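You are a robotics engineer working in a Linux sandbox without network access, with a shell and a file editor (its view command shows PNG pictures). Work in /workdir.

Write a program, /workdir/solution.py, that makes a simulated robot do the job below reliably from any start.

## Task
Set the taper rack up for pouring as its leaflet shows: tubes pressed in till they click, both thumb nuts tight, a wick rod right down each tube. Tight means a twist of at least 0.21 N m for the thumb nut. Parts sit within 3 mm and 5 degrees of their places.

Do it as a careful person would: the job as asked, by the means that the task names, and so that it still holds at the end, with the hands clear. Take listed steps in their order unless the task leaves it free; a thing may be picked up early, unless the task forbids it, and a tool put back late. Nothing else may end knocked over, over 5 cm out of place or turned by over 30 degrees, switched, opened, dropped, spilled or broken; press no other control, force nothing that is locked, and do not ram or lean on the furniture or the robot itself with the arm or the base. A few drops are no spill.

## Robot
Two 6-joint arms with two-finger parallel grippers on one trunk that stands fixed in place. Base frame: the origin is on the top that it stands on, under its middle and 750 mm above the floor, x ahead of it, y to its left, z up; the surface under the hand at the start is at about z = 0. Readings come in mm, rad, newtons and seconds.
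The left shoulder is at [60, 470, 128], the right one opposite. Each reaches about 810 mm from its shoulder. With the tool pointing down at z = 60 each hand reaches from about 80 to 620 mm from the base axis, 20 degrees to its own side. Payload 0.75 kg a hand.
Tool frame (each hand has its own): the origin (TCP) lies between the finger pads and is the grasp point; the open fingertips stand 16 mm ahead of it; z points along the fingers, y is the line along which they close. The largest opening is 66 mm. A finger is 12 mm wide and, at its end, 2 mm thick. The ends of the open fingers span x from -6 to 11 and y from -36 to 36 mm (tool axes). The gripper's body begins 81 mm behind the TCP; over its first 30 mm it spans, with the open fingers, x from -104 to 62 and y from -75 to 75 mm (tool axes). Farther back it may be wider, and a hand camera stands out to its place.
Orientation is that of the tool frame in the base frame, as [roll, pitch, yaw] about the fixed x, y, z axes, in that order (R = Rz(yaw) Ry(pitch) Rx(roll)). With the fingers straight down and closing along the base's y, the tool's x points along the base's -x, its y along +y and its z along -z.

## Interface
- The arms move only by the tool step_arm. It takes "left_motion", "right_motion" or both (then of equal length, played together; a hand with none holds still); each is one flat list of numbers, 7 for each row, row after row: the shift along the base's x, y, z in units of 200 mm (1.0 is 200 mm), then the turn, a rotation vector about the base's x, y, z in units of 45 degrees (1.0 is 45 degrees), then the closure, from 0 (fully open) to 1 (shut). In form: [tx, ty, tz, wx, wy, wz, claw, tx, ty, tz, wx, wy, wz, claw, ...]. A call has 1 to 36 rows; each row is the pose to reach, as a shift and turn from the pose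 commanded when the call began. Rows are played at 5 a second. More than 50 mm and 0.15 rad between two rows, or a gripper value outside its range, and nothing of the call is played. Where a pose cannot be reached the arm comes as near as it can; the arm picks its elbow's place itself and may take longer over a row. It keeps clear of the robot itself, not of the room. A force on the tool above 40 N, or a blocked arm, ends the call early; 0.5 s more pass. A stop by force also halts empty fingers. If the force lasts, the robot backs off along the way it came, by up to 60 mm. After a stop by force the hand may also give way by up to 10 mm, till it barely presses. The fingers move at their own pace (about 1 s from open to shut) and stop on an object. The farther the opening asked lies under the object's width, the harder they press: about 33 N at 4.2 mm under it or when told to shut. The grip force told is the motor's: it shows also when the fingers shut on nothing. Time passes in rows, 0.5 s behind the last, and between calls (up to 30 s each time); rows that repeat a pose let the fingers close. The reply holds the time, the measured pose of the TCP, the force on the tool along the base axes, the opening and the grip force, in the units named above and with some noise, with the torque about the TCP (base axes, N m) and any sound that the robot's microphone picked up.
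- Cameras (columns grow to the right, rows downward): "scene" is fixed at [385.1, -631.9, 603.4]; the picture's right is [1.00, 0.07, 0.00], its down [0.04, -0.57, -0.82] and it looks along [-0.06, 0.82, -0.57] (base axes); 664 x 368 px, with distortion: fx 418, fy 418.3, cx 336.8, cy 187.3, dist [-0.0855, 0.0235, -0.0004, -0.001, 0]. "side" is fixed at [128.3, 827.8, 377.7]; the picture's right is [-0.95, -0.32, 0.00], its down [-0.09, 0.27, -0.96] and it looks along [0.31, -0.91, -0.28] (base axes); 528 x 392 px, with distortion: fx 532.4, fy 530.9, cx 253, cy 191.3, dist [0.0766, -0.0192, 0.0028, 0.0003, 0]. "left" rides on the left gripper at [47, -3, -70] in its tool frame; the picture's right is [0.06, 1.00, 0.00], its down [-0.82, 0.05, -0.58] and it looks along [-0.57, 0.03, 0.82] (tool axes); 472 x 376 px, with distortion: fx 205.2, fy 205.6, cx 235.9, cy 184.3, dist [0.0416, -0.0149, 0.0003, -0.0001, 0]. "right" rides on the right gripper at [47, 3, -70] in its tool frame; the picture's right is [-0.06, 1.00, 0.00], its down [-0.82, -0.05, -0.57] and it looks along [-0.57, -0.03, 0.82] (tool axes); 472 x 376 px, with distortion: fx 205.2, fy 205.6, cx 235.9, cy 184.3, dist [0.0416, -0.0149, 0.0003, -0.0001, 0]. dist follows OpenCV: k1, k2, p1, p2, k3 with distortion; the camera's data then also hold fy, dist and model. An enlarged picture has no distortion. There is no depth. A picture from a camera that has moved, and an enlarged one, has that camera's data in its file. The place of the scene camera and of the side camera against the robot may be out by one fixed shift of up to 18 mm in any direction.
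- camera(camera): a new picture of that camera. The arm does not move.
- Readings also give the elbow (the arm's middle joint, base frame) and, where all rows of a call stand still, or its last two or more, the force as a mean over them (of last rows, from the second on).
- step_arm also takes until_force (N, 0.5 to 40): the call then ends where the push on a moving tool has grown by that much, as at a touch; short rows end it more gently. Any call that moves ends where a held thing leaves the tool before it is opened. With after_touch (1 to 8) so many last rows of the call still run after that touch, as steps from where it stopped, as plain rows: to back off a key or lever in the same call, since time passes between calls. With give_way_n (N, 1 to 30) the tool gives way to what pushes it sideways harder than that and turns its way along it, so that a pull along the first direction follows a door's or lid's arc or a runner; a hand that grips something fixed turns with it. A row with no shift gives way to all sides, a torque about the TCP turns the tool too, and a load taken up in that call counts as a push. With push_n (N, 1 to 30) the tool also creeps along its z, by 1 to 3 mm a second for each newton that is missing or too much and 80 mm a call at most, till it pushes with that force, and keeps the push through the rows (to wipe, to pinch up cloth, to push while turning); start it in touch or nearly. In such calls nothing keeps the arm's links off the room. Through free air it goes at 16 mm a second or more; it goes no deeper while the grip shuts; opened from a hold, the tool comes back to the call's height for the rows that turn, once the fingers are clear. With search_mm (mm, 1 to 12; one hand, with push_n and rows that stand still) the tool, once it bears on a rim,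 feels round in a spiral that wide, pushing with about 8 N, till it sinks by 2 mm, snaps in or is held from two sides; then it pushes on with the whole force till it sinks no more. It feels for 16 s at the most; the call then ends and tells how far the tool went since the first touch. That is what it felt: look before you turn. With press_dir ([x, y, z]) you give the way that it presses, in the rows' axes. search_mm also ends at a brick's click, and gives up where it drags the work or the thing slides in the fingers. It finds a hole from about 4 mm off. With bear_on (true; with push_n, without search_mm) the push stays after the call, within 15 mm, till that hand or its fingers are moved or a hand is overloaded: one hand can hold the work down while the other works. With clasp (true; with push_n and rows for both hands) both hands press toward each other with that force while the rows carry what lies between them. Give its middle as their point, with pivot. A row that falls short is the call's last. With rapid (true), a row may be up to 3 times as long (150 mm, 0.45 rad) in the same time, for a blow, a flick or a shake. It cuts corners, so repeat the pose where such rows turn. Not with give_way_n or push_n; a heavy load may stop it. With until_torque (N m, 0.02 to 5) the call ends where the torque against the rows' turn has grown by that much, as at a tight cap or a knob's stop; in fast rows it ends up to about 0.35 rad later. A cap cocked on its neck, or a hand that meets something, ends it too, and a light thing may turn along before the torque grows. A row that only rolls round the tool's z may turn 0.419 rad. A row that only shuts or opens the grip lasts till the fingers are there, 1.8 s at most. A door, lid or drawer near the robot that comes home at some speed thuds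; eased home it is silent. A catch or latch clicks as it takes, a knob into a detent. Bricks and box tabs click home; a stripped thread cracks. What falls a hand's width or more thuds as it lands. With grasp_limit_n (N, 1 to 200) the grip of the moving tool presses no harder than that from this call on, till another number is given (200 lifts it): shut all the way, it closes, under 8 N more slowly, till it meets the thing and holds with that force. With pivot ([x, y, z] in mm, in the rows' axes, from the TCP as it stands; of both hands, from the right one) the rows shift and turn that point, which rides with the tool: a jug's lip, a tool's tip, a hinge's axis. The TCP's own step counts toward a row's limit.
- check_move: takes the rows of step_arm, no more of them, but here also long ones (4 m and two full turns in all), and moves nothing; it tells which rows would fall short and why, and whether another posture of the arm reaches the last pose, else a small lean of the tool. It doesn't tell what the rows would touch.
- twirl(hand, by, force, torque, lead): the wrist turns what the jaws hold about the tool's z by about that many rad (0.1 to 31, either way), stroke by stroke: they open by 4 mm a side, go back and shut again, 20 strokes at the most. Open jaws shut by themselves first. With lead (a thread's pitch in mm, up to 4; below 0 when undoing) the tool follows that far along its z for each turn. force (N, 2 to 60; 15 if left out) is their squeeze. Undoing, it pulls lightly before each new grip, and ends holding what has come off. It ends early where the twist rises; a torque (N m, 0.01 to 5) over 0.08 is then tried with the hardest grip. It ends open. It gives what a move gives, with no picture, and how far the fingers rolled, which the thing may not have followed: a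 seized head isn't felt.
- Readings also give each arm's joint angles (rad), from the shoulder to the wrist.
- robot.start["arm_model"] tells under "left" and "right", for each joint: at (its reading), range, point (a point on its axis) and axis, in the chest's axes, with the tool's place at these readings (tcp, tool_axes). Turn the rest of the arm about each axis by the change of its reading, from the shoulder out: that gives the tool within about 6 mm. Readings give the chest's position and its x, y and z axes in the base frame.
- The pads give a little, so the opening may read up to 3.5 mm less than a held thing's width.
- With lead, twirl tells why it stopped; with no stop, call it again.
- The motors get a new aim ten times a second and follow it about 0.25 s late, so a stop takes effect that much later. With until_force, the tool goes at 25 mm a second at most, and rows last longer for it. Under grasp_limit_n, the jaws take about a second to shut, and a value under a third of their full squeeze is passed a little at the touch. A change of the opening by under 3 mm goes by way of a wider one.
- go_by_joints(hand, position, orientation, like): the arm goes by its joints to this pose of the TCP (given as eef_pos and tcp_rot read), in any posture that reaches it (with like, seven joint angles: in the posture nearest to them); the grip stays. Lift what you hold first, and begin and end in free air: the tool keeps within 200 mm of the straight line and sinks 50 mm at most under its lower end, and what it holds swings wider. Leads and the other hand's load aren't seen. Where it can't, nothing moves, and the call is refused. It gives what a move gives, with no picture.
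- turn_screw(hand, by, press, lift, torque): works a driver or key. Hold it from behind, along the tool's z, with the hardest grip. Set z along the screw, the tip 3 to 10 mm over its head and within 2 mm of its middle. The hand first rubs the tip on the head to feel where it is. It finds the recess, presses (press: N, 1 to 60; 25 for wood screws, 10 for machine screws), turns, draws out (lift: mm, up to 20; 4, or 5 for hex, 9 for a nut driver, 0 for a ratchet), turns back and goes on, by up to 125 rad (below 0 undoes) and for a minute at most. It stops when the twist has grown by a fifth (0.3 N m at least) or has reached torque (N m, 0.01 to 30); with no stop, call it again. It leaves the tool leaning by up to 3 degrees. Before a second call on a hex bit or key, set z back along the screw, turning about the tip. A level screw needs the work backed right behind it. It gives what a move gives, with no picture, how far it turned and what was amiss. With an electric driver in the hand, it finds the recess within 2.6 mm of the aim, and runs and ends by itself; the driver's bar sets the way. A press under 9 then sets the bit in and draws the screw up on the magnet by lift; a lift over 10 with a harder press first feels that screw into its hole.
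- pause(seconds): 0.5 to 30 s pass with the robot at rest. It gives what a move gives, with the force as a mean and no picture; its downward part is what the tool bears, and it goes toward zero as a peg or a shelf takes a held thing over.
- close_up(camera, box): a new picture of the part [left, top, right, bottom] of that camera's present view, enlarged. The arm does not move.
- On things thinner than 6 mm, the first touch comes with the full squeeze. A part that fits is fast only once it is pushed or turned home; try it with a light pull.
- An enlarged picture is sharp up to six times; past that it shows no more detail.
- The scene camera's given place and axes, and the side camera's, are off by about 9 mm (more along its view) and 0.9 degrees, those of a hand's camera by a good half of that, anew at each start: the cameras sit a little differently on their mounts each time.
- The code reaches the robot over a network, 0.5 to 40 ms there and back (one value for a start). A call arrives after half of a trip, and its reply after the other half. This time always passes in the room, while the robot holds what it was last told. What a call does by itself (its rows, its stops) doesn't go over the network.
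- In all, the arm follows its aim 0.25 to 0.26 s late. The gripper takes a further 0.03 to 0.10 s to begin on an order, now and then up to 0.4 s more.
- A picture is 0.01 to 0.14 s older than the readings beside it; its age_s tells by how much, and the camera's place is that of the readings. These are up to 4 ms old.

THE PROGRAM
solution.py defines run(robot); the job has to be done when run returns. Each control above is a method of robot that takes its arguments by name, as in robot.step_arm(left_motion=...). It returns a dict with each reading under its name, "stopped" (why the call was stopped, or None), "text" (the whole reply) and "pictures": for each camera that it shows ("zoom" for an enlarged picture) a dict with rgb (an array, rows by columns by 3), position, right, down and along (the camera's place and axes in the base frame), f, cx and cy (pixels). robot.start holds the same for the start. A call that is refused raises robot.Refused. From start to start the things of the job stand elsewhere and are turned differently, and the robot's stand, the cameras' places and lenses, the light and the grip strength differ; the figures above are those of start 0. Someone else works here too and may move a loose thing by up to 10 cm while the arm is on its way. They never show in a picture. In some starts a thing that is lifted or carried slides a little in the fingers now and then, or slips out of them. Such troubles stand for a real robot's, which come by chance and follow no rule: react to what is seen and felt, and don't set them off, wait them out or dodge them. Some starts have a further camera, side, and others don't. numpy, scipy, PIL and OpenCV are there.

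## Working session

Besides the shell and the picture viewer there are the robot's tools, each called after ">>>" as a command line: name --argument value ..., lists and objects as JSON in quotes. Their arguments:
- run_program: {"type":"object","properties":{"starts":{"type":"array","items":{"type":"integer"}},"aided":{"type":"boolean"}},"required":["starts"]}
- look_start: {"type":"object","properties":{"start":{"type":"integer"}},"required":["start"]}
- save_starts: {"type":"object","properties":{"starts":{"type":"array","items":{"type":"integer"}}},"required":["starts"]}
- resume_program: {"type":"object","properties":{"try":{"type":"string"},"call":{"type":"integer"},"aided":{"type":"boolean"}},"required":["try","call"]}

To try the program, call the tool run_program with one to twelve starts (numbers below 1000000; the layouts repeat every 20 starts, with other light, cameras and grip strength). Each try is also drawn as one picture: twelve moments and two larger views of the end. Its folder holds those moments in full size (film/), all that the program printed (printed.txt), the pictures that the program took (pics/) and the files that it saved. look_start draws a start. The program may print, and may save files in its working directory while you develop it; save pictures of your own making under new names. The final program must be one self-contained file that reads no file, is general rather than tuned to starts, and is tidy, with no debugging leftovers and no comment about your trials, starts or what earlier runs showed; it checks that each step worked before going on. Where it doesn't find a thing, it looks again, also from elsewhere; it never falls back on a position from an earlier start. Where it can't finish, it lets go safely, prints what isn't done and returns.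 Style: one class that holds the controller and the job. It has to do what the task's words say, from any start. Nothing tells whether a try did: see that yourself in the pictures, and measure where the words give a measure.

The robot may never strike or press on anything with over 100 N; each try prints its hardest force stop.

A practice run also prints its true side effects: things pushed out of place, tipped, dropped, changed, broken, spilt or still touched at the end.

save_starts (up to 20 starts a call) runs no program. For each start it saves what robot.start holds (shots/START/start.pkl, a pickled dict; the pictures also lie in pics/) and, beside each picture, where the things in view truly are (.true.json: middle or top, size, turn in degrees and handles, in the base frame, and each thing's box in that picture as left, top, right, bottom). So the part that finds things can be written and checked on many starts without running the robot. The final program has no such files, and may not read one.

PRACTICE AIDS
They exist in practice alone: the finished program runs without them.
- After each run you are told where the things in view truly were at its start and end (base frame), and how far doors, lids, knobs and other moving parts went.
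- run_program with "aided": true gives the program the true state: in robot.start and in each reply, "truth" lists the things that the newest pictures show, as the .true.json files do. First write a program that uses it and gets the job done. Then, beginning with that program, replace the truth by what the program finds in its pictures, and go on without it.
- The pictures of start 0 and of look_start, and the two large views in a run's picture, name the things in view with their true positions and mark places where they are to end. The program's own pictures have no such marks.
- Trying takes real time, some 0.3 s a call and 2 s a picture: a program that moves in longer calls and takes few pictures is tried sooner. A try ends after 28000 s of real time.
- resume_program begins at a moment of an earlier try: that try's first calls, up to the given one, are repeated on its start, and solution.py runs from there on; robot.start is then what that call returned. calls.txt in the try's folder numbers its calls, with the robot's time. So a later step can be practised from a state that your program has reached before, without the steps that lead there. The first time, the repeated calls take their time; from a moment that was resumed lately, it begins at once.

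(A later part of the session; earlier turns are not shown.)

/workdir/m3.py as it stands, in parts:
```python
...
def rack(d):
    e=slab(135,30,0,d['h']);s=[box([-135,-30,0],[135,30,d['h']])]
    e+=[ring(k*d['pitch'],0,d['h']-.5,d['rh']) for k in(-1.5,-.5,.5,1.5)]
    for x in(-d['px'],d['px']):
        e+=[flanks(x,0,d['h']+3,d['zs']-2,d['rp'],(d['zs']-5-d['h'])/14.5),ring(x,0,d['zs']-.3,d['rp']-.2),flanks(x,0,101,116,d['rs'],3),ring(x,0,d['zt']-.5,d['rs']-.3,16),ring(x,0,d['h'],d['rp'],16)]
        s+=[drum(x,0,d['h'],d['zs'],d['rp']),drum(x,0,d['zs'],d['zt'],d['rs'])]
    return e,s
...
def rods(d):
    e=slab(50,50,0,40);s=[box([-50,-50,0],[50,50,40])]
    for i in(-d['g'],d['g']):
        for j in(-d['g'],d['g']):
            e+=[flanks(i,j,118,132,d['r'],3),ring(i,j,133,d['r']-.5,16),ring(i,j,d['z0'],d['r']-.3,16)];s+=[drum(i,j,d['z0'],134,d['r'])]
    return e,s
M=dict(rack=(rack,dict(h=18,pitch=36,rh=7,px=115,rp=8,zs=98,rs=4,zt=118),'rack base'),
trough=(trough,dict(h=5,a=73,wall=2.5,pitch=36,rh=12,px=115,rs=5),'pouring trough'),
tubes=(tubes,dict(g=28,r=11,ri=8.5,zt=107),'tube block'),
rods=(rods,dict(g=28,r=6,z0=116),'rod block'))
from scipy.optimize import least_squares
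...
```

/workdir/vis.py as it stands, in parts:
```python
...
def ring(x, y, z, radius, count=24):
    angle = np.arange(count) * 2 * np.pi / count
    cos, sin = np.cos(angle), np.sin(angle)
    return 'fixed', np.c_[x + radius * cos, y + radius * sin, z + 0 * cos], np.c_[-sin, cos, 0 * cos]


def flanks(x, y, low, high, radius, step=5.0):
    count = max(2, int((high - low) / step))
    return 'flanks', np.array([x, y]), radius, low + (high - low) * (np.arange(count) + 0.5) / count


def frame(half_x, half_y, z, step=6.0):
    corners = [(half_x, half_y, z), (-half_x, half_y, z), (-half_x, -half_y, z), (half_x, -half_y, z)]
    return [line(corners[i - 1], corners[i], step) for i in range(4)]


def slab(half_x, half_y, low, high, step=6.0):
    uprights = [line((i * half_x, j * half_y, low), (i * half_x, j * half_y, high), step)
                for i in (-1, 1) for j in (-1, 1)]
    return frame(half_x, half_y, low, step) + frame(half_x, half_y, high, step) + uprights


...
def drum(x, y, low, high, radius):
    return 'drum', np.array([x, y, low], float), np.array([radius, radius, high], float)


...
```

View /workdir/pics/trough.png

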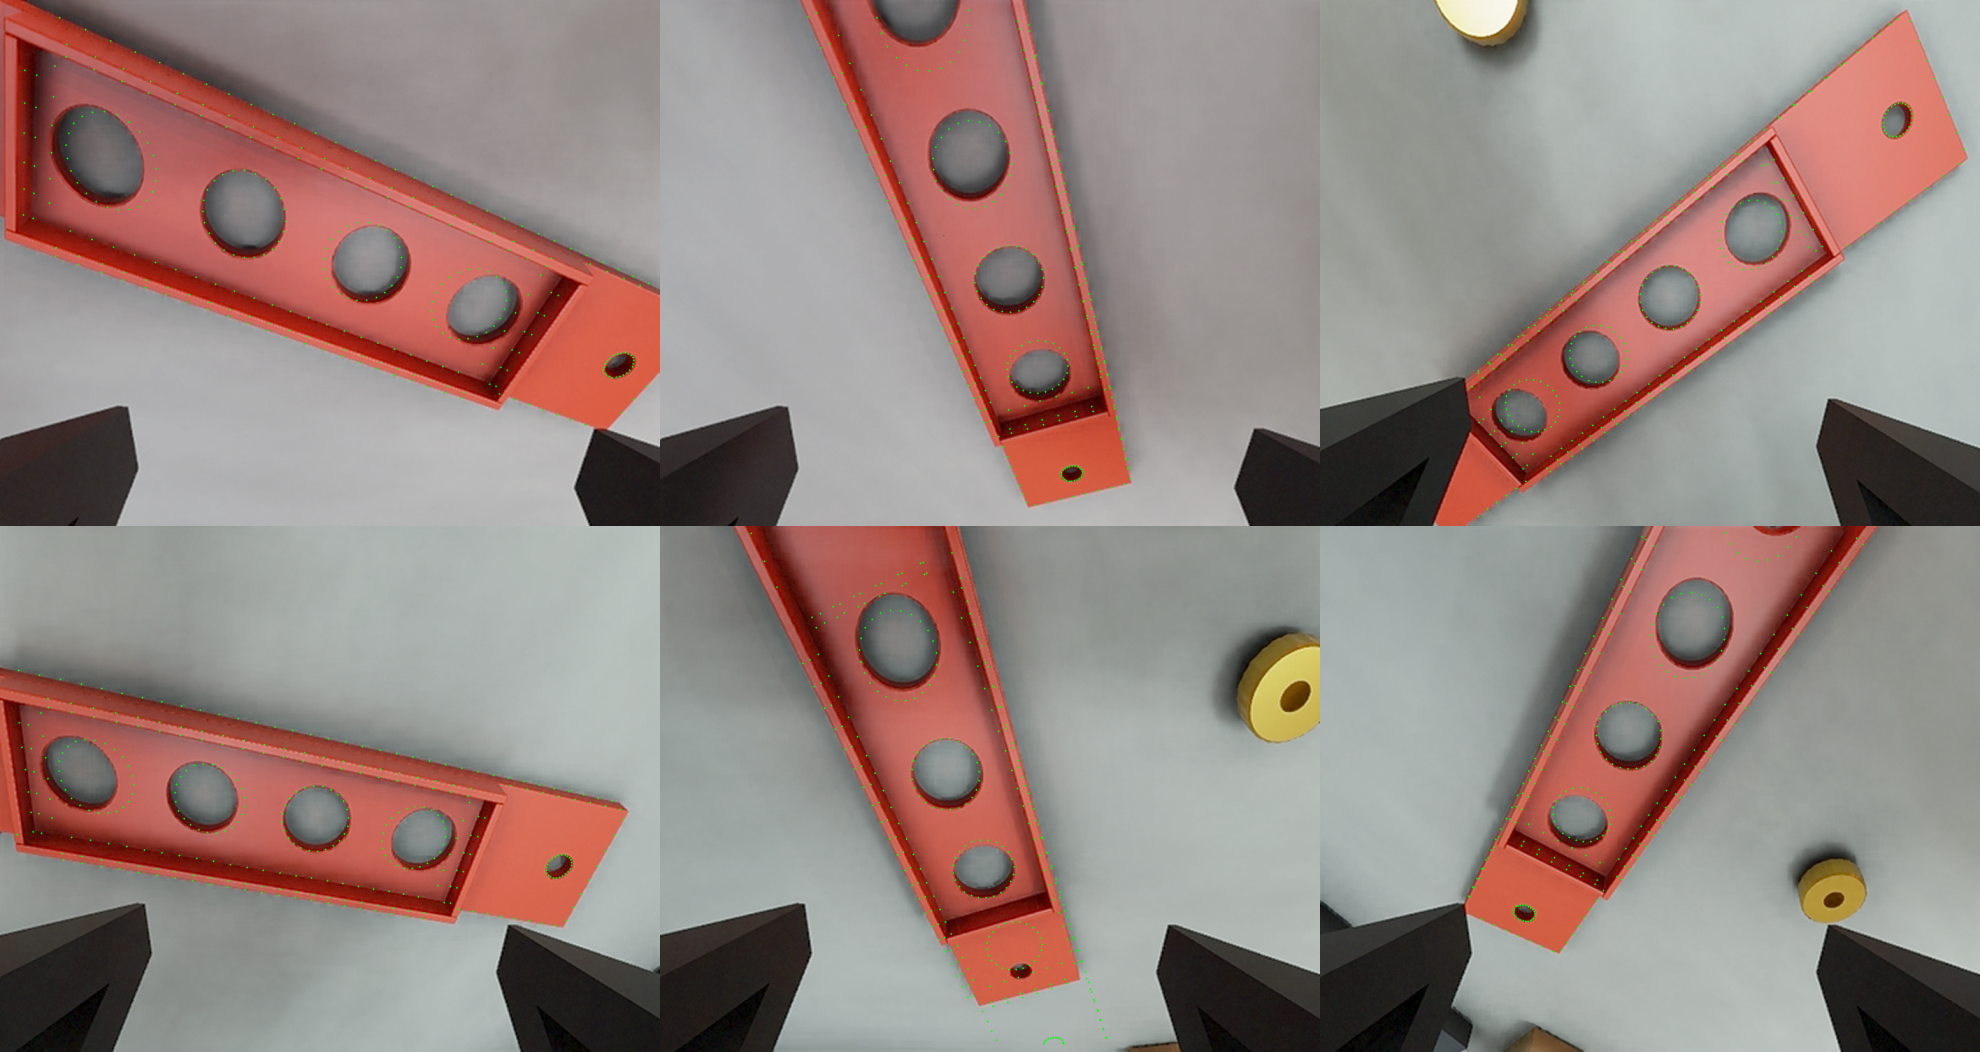

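View /workdir/pics/rods.png

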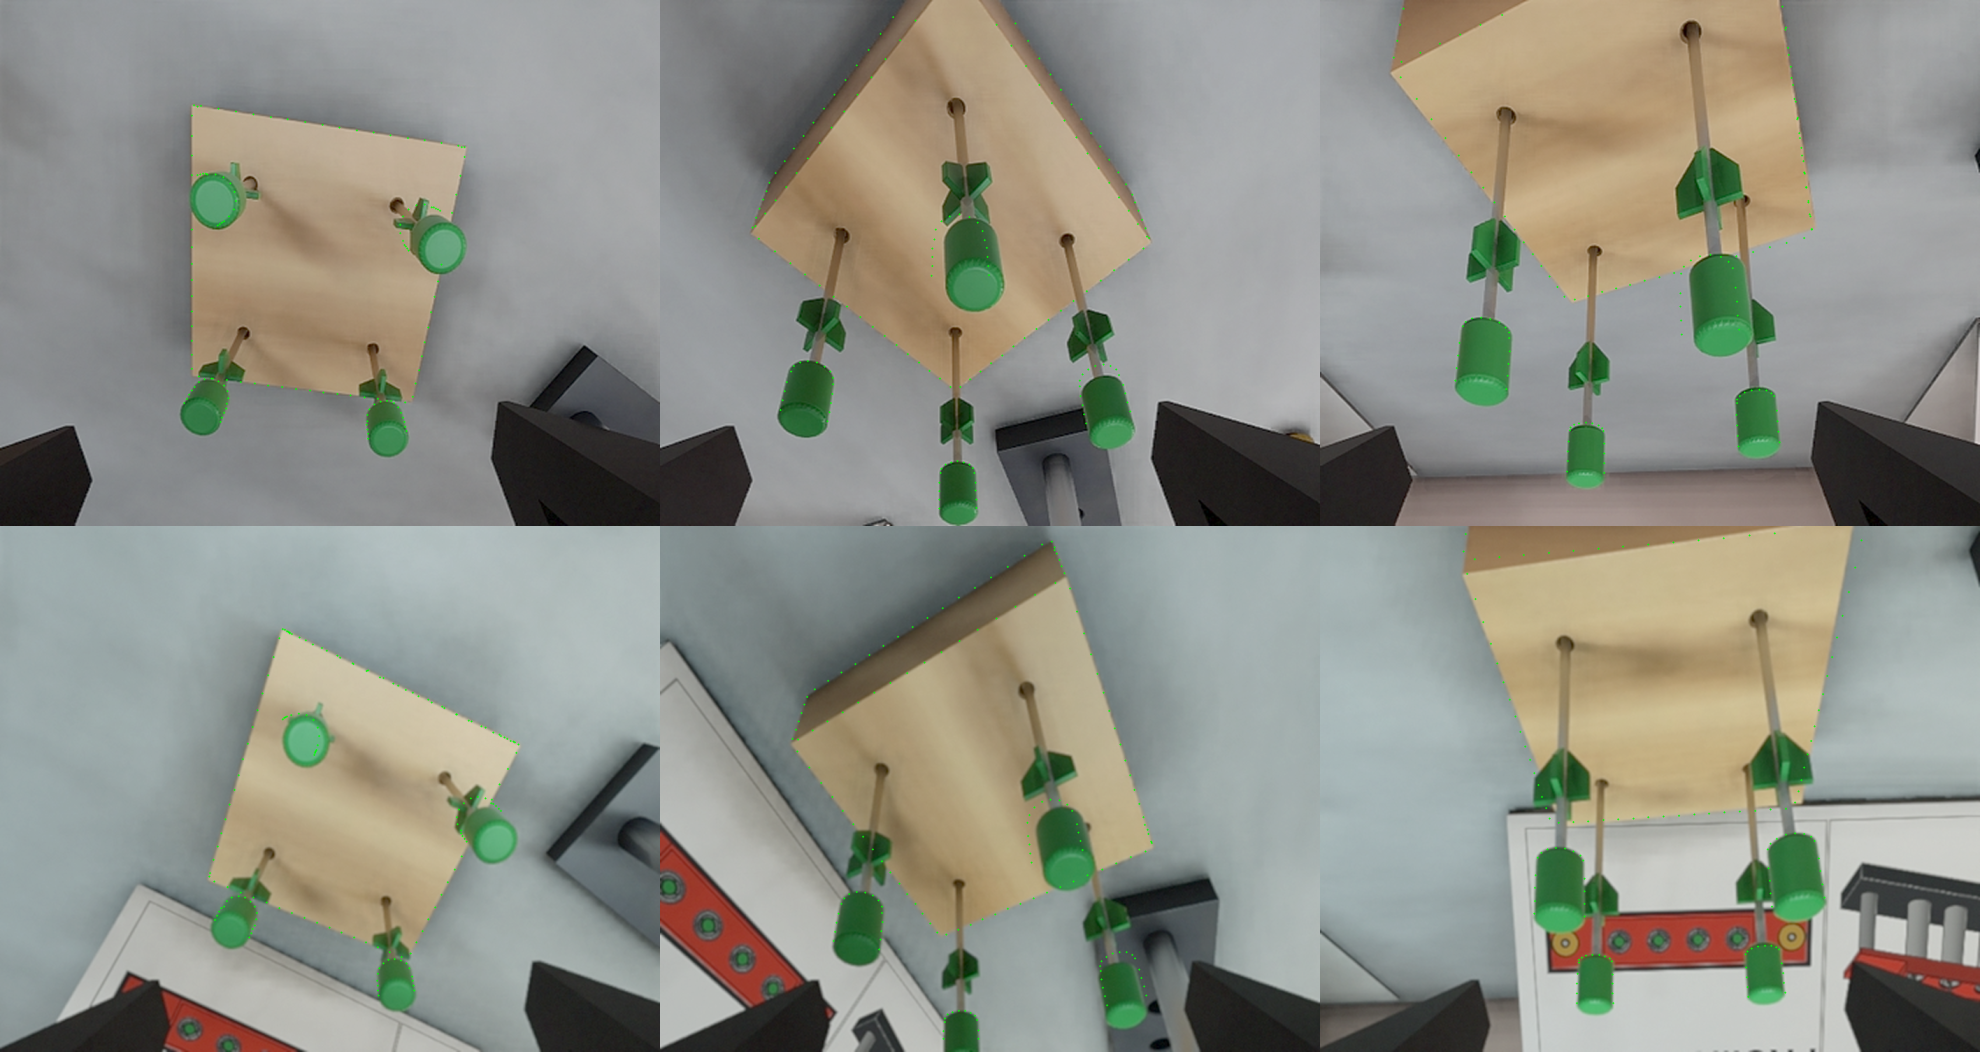

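```bash
cd /workdir; python3 - <<'E'
s=open('m3.py').read()
s=s.replace("pitch=36,rh=7","pitch=40,rh=7").replace("h=5,a=73,wall=2.5,pitch=36","h=6,a=78,wall=2.5,pitch=40").replace("flanks(x,0,d['h']+3,d['zs']-2,d['rp'],(d['zs']-5-d['h'])/14.5)","flanks(x,0,22,95,d['rp'])").replace("e=slab(135,30,0,d['h'])","e=frame(135,30,0)+frame(135,30,d['h'])+slab(135,30,0,17)[8:]")
s=s.replace("e+=[flanks(i,j,118,132,d['r'],3),ring(i,j,133,d['r']-.5,16),ring(i,j,d['z0'],d['r']-.3,16)];s+=[drum(i,j,d['z0'],134,d['r'])]","e+=[ring(i,j,40,d['r'],12)];s+=[drum(i,j,90,134,8),drum(i,j,40,90,2.3)]").replace("dict(g=28,r=6,z0=116)","dict(g=28,r=2.7)")
open('m3.py','w').write(s)
E
export OMP_NUM_THREADS=1 OPENBLAS_NUM_THREADS=1; (python3 m3.py rack > o1.txt 2>&1 &  (python3 m3.py trough; python3 m3.py rods) > o2.txt 2>&1; wait); cat o1.txt o2.txt
```

```text
t/view 0.5545463311044794
med 0.171 {'h': 17.5, 'pitch': 40.0, 'rh': 7.0, 'px': 115.34, 'rp': 7.95, 'zs': 96.44, 'rs': 3.9, 'zt': 115.96}
med 0.162 {'h': 17.46, 'pitch': 40.0, 'rh': 7.0, 'px': 115.35, 'rp': 7.94, 'zs': 96.27, 'rs': 3.89, 'zt': 115.46}
med 0.155 {'h': 17.47, 'pitch': 40.0, 'rh': 7.0, 'px': 115.37, 'rp': 7.94, 'zs': 96.27, 'rs': 3.91, 'zt': 115.23}
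med 0.154 {'h': 17.47, 'pitch': 40.0, 'rh': 7.0, 'px': 115.37, 'rp': 7.94, 'zs': 96.28, 'rs': 3.92, 'zt': 115.05}
start0 left [0.87, 0.87] 0.92 q [ 0.72  0.55  0.9   0.14  1.62 -0.83] dp [ 2.16  6.   -3.16] dr [-0.38  0.66 -1.54]
start0 left [0.89, 0.85, 0.9] 0.93 q [ 0.78  0.36  1.29  0.08  1.26 -0.28] dp [ 0.71  4.82 -2.52] dr [ 0.35  0.36 -1.44]
start0 left [0.85] 0.92 q [ 0.92  0.27  1.45 -0.14  1.12  0.43] dp [ 0.91  3.98 -2.99] dr [ 0.83  0.19 -1.37]
start0 left [0.88] 0.91 q [ 1.04  0.38  1.22 -0.31  1.38  1.07] dp [ 1.84  4.71 -2.42] dr [ 0.78  0.34 -1.41]
start0 left [0.79, 0.77] 0.84 q [ 0.63  0.69  0.63  0.28  1.81 -1.39] dp [ 3.09  3.35 -0.99] dr [ 0.14  0.65 -1.64]
start0 left [0.86] 0.91 q [ 0.8   0.    1.93  0.08  0.6  -0.13] dp [ 0.59  4.39 -4.01] dr [ 0.82  0.01 -1.29]
start0 left [0.85] 0.90 q [ 0.82  0.3   1.32  0.02  1.25 -0.06] dp [ 1.    3.8  -2.35] dr [ 0.6   0.22 -1.35]
start0 left [0.86] 0.88 q [ 0.83  0.31  1.32 -0.01  1.26  0.06] dp [ 0.39  3.82 -2.49] dr [ 0.62  0.09 -1.42]
start0 left [0.86] 0.87 q [ 0.82  0.31  1.32  0.02  1.25 -0.06] dp [ 0.93  4.13 -2.65] dr [ 0.54  0.31 -1.4 ]
start0 left [0.87] 0.92 q [ 0.81  0.31  1.32  0.05  1.26 -0.17] dp [ 0.73  3.84 -2.32] dr [ 0.58  0.21 -1.38]
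start0 left [0.87] 0.90 q [ 0.81  0.31  1.32  0.02  1.26 -0.06] dp [ 0.68  4.03 -2.69] dr [ 0.59  0.23 -1.36]
start0 left [0.87, 0.87] 0.87 q [ 0.78  0.31  1.32  0.03  1.26 -0.1 ] dp [ 0.72  3.8  -2.29] dr [ 0.52  0.23 -1.43]
start0 left [0.85] 0.90 q [ 0.82  0.31  1.32  0.02  1.26 -0.07] dp [ 1.09  3.8  -2.43] dr [ 0.58  0.26 -1.38]
start0 left [0.86] 0.90 q [ 0.85  0.31  1.32  0.01  1.26 -0.02] dp [ 1.32  4.1  -2.13] dr [ 0.59  0.39 -1.47]
start0 left [0.87] 0.88 q [ 0.82  0.31  1.32  0.02  1.26 -0.06] dp [ 1.17  4.05 -2.57] dr [ 0.52  0.38 -1.42]
start0 left [0.87] 0.89 q [ 0.82  0.31  1.25  0.02  1.32 -0.06] dp [ 1.15  3.74 -2.33] dr [ 0.58  0.32 -1.4 ]
start0 left [0.86] 0.89 q [ 0.82  0.31  1.31  0.02  1.26 -0.06] dp [ 1.34  4.24 -2.5 ] dr [ 0.53  0.35 -1.43]
start0 right [0.83] 0.88 q [ 0.93  0.33  1.35  0.1   0.96 -0.16] dp [-0.19 -2.14 -2.42] dr [-0.93 -0.63  1.66]
start0 right [0.56] 0.57 q [ 0.81  0.86  0.31  0.26  1.74 -0.68] dp [ -5.38 -23.62  -1.81] dr [-1.44 -1.35  1.56]
start4 left [0.7] 0.74 q [ 0.75  0.39  1.12  0.14  1.53 -0.81] dp [ 5.72 22.2  -8.93] dr [ 1.97 -0.13 -0.61]
start4 left [0.86] 0.89 q [ 0.82  0.25  1.44  0.07  1.21 -0.24] dp [ 4.47  7.97 -7.06] dr [ 4.92 -0.5  -1.12]
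start4 left [0.89] 0.95 q [ 0.96  0.18  1.58 -0.16  1.08  0.49] dp [ 6.64  7.77 -5.71] dr [ 4.62 -1.37 -0.9 ]
start4 left [0.9] 0.94 q [ 1.1   0.28  1.36 -0.33  1.35  1.14] dp [ 8.44  7.52 -1.83] dr [ 4.29 -2.15 -0.08]
start4 left [0.81] 0.87 q [ 0.65  0.5   0.95  0.27  1.67 -1.4 ] dp [ 4.28  6.91 -6.79] dr [ 5.2   0.29 -0.81]
start4 left [0.89] 0.91 q [ 0.85 -0.1   2.04  0.03  0.58 -0.04] dp [  2.89   5.36 -10.15] dr [ 4.53 -0.27 -2.16]
start4 left [0.92] 0.92 q [ 0.86  0.2   1.47  0.01  1.21 -0.02] dp [ 5.45  8.27 -6.35] dr [ 4.68 -0.71 -0.97]
start4 left [0.92] 0.92 q [ 0.87  0.2   1.46 -0.02  1.22  0.1 ] dp [ 5.62  8.24 -6.07] dr [ 4.71 -0.79 -0.9 ]
start4 left [0.93] 0.92 q [ 0.86  0.21  1.46  0.01  1.21 -0.01] dp [ 5.69  8.15 -6.3 ] dr [ 4.81 -0.7  -0.93]
start4 left [0.89] 0.90 q [ 0.85  0.21  1.46  0.04  1.21 -0.13] dp [ 5.65  8.02 -7.24] dr [ 4.78 -0.57 -1.02]
start4 left [0.92] 0.91 q [ 0.85  0.21  1.46  0.02  1.21 -0.02] dp [ 5.59  8.22 -6.74] dr [ 4.73 -0.66 -0.99]
start4 left [0.91] 0.91 q [ 0.82  0.2   1.46  0.02  1.21 -0.06] dp [ 5.13  8.26 -6.97] dr [ 4.64 -0.45 -1.02]
start4 left [0.92] 0.91 q [ 0.86  0.21  1.46  0.02  1.21 -0.02] dp [ 5.29  7.98 -6.4 ] dr [ 4.79 -0.74 -0.95]
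start4 left [0.9] 0.91 q [0.9  0.21 1.46 0.   1.21 0.02] dp [ 6.    8.21 -6.64] dr [ 4.75 -0.88 -0.91]
start4 left [0.92] 0.92 q [ 0.86  0.21  1.46  0.01  1.22 -0.01] dp [ 5.41  7.97 -6.56] dr [ 4.77 -0.7  -0.95]
start4 left [0.91] 0.92 q [ 0.86  0.21  1.41  0.01  1.28 -0.02] dp [ 5.9   8.3  -6.31] dr [ 4.72 -0.7  -0.78]
start4 left [0.92] 0.91 q [ 0.86  0.21  1.45  0.01  1.22 -0.02] dp [ 5.31  8.19 -6.55] dr [ 4.79 -0.72 -0.93]
start4 right [0.78] 0.82 q [ 1.    0.29  1.4   0.05  0.93 -0.07] dp [-0.3  -2.03 -3.37] dr [-1.34 -0.31 -0.04]
start4 right [0.74] 0.79 q [ 0.87  0.69  0.62  0.24  1.58 -0.67] dp [ 0.71 -2.16 -2.84] dr [-1.86 -0.07 -0.36]
t/view 0.5973639786243439
med 0.226 {'h': 7.66, 'a': 78.96, 'wall': 2.49, 'pitch': 40.14, 'rh': 12.03, 'px': 115.44, 'rs': 4.82}
med 0.223 {'h': 7.9, 'a': 79.13, 'wall': 2.51, 'pitch': 40.16, 'rh': 12.05, 'px': 115.5, 'rs': 4.82}
med 0.212 {'h': 7.92, 'a': 79.17, 'wall': 2.53, 'pitch': 40.17, 'rh': 12.06, 'px': 115.53, 'rs': 4.81}
med 0.21 {'h': 7.94, 'a': 79.18, 'wall': 2.54, 'pitch': 40.18, 'rh': 12.06, 'px': 115.53, 'rs': 4.81}
start0 left [0.87] 0.90 q [ 1.27 -0.19  2.01  0.02  1.32 -0.66] dp [4.34 4.35 1.29] dr [ 1.03  0.69 -1.37]
start0 left [0.74] 0.86 q [ 1.32 -0.34  2.24 -0.05  1.07  0.29] dp [ 3.28  5.39 -0.28] dr [ 0.6   0.16 -1.36]
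start0 left [0.77] 0.87 q [ 1.46 -0.2   2.12 -0.2   1.22  1.52] dp [4.3  5.14 0.42] dr [ 0.76  0.29 -1.35]
start0 left [0.87] 0.89 q [ 1.44 -0.06  1.9  -0.14  1.44  2.33] dp [3.6  4.48 0.68] dr [ 0.74 -0.02 -1.33]
start4 left [0.82] 0.88 q [ 1.2   0.03  1.76  0.02  1.35 -0.72] dp [12.67 10.81 -0.69] dr [ 4.31 -2.   -1.05]
start4 left [0.83] 0.91 q [ 1.23 -0.12  2.02 -0.03  1.06  0.2 ] dp [11.23 10.69 -2.46] dr [ 4.12 -2.24 -1.26]
start4 left [0.85] 0.90 q [ 1.36 -0.    1.9  -0.2   1.22  1.42] dp [14.53  9.14  1.78] dr [ 3.65 -2.56 -0.95]
start4 left [0.8] 0.85 q [ 1.36  0.14  1.66 -0.16  1.48  2.25] dp [14.31  7.59  3.17] dr [ 3.98 -2.79 -0.54]
t/view 0.44337554772694904
med 0.16 {'g': 28.11, 'r': 2.54}
med 0.152 {'g': 28.12, 'r': 2.52}
med 0.149 {'g': 28.13, 'r': 2.51}
med 0.146 {'g': 28.13, 'r': 2.51}
start0 right [0.94] 0.95 q [0.64 0.31 1.17 0.02 1.68 0.12] dp [-0.86 -3.95  1.25] dr [-0.2  -0.25  1.67]
start0 right [0.89] 0.92 q [ 0.47  0.03  1.7   0.27  1.2  -0.82] dp [ 0.58 -2.04 -0.03] dr [-0.88  0.11  2.06]
start0 right [0.91] 0.90 q [ 0.97 -0.09  1.97 -0.6   0.96  1.24] dp [ 2.84 -2.52  1.03] dr [-1.29 -0.22  1.41]
start4 right [0.93] 0.96 q [0.7  0.47 0.93 0.01 1.76 0.18] dp [ 0.92 -1.85  0.89] dr [-1.52 -0.19 -0.23]
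start4 right [0.85] 0.86 q [ 0.56  0.13  1.58  0.25  1.2  -0.72] dp [-1.08 -1.01 -1.48] dr [-1.87 -0.16  0.43]
start4 right [0.82] 0.91 q [ 1.02  0.04  1.82 -0.61  1.01  1.28] dp [ 3.14 -0.9   2.38] dr [-0.93 -0.88  0.17]
```

```bash
cd /workdir && ls -la && cat kin.py geo.py
```

```text
total 180
drwxr-xr-x  6 agent agent  4096 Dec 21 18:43 .
drwxr-xr-x 22 root  root   4096 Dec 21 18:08 ..
-rw-r--r--  1 agent agent 17594 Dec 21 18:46 E_rack.pkl
-rw-r--r--  1 agent agent  3182 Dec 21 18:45 E_rods.pkl
-rw-r--r--  1 agent agent  4072 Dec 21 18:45 E_trough.pkl
-rw-r--r--  1 agent agent  3181 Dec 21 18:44 E_tubes.pkl
-rw-r--r--  1 agent agent   693 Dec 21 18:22 a1.py
-rw-r--r--  1 agent agent  2442 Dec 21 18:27 base0.py
-rw-r--r--  1 agent agent  1543 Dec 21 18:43 dev.py
-rw-r--r--  1 agent agent   591 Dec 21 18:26 f1.py
-rw-r--r--  1 agent agent  4298 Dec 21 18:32 f2.py
-rw-r--r--  1 agent agent 13487 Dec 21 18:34 fing.pkl
-rw-r--r--  1 agent agent  1693 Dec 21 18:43 geo.py
-rw-r--r--  1 agent agent  1685 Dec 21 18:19 kin.py
-rw-r--r--  1 agent agent  5685 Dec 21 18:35 m2.py
-rw-r--r--  1 agent agent  5044 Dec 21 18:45 m3.py
-rw-r--r--  1 agent agent  1783 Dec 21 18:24 m_rack.py
-rw-r--r--  1 agent agent  2332 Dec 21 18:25 m_tr.py
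-rw-r--r--  1 agent agent  6404 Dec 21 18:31 meas.py
-rw-r--r--  1 agent agent   833 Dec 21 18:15 mont.py
-rw-r--r--  1 agent agent  4690 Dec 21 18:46 o1.txt
-rw-r--r--  1 agent agent  2121 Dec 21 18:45 o2.txt
drwxr-xr-x  2 agent agent  4096 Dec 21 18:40 pics
-rw-r--r--  1 agent agent  1190 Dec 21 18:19 reach.py
drwxr-xr-x  6 agent agent  4096 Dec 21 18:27 runs
drwxr-xr-x 22 agent agent  4096 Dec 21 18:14 shots
-rw-r--r--  1 agent agent  6410 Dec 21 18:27 solution.py
drwxr-xr-x  3 agent agent  4096 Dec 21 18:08 start0
-rw-r--r--  1 agent agent   883 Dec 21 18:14 summ.py
-rw-r--r--  1 agent agent 11185 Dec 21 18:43 vis.py
import numpy as np
from scipy.spatial.transform import Rotation as Rot
def rv(v): return Rot.from_rotvec(v).as_matrix()
def vr(R): return Rot.from_matrix(R).as_rotvec()
def tool(psi,tilt=0.0):
    psi,tilt=np.radians([psi,tilt])
    z=np.array([np.sin(tilt)*np.cos(psi),np.sin(tilt)*np.sin(psi),-np.cos(tilt)])
    y=np.array([-np.sin(psi),np.cos(psi),0])
    return np.column_stack([np.cross(y,z),y,z])
IDX=[0,1,3,4,5,6]
class Kin:
    def __init__(s,st,h):
        m=st['arm_model'][h]
        C=np.array(st['chest axes']).T; c=np.array(st['chest position'])
        s.at=np.array(m['at'])[IDX]; s.rng=np.array(m['range'])[IDX]
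        s.pt=np.array(m['point'])[IDX]@C.T+c; s.ax=np.array(m['axis'])[IDX]@C.T
        s.ax/=np.linalg.norm(s.ax,axis=1)[:,None]
        s.p0=C@np.array(m['tcp'])+c; s.R0=Rot.from_matrix(C@np.array(m['tool_axes']).T).as_matrix()
    def fk(s,q,jac=False):
        R=np.eye(3); t=np.zeros(3); A=[];P=[]
        for j in range(6):
            A.append(R@s.ax[j]);P.append(R@s.pt[j]+t)
            r=rv(s.ax[j]*(q[j]-s.at[j]))
            t=t+R@(s.pt[j]-r@s.pt[j]); R=R@r
        p=R@s.p0+t; R=R@s.R0
        if jac:
            A=np.array(A);P=np.array(P)
            return p,R,np.vstack([np.cross(A,p-P).T,A.T])
        return p,R
    def ik(s,p,R,q):
        q=np.array(q,float)
        for i in range(80):
            pp,RR,J=s.fk(q,True)
            e=np.r_[p-pp,200*vr(R@RR.T)]
            if np.abs(e).max()<1e-3: break
            J=J*np.r_[1,1,1,200,200,200][:,None]
            d=np.linalg.solve(J.T@J+25*np.eye(6),J.T@e)
            d*=min(1,0.3/np.abs(d).max())
            q=np.clip(q+d,s.rng[:,0],s.rng[:,1])
        return q,np.abs(e).max()
"""Sets up the taper rack: tubes, pouring trough, thumb nuts and wick rods, by hand camera and touch."""
import cv2
import numpy as np
from scipy.spatial.transform import Rotation

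UP = np.array([0.0, 0.0, 1.0])
DEG = np.pi / 180


# Rigid poses are 4 x 4 matrices in mm; a twist is a rotation vector followed by a shift.

def turn(vector):
    return Rotation.from_rotvec(vector).as_matrix()


def turn_of(matrix):
    return Rotation.from_matrix(matrix).as_rotvec()


def pose(place=(0, 0, 0), axes=np.eye(3)):
    out = np.eye(4)
    out[:3, :3], out[:3, 3] = axes, place
    return out


def flat(x, y, yaw=0.0, z=0.0):
    return pose((x, y, z), turn(UP * yaw))


def inv(a):
    return pose(-a[:3, :3].T @ a[:3, 3], a[:3, :3].T)


def carry(a, points):
    return np.asarray(points, float) @ a[:3, :3].T + a[:3, 3]


def twisted(twist):
    return pose(twist[3:], turn(twist[:3]))


def twist_of(a):
    return np.r_[turn_of(a[:3, :3]), a[:3, 3]]


def adjoint(a):
    out = np.kron(np.eye(2), a[:3, :3])
    out[3:, :3] = np.cross(a[:3, 3], a[:3, :3].T).T
    return out


def spread(angles, shifts):
    """Covariance of a twist from standard deviations in degrees and mm."""
    return np.diag(np.r_[np.ones(3) * angles * DEG, np.ones(3) * shifts] ** 2)


def unit(v):
    return v / (np.linalg.norm(v, axis=-1, keepdims=True) + 1e-12)


def wrap(angle, period=2 * np.pi):
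    return (angle + period / 2) % period - period / 2


def heading(v):
    return np.arctan2(v[1], v[0])


def tool_axes(azimuth, tilt=0.0):
    """Fingers down, leaning by tilt toward the azimuth, closing along a level line."""
    return turn(UP * azimuth) @ turn([0, -tilt, 0]) @ np.diag([-1.0, 1.0, -1.0])
```

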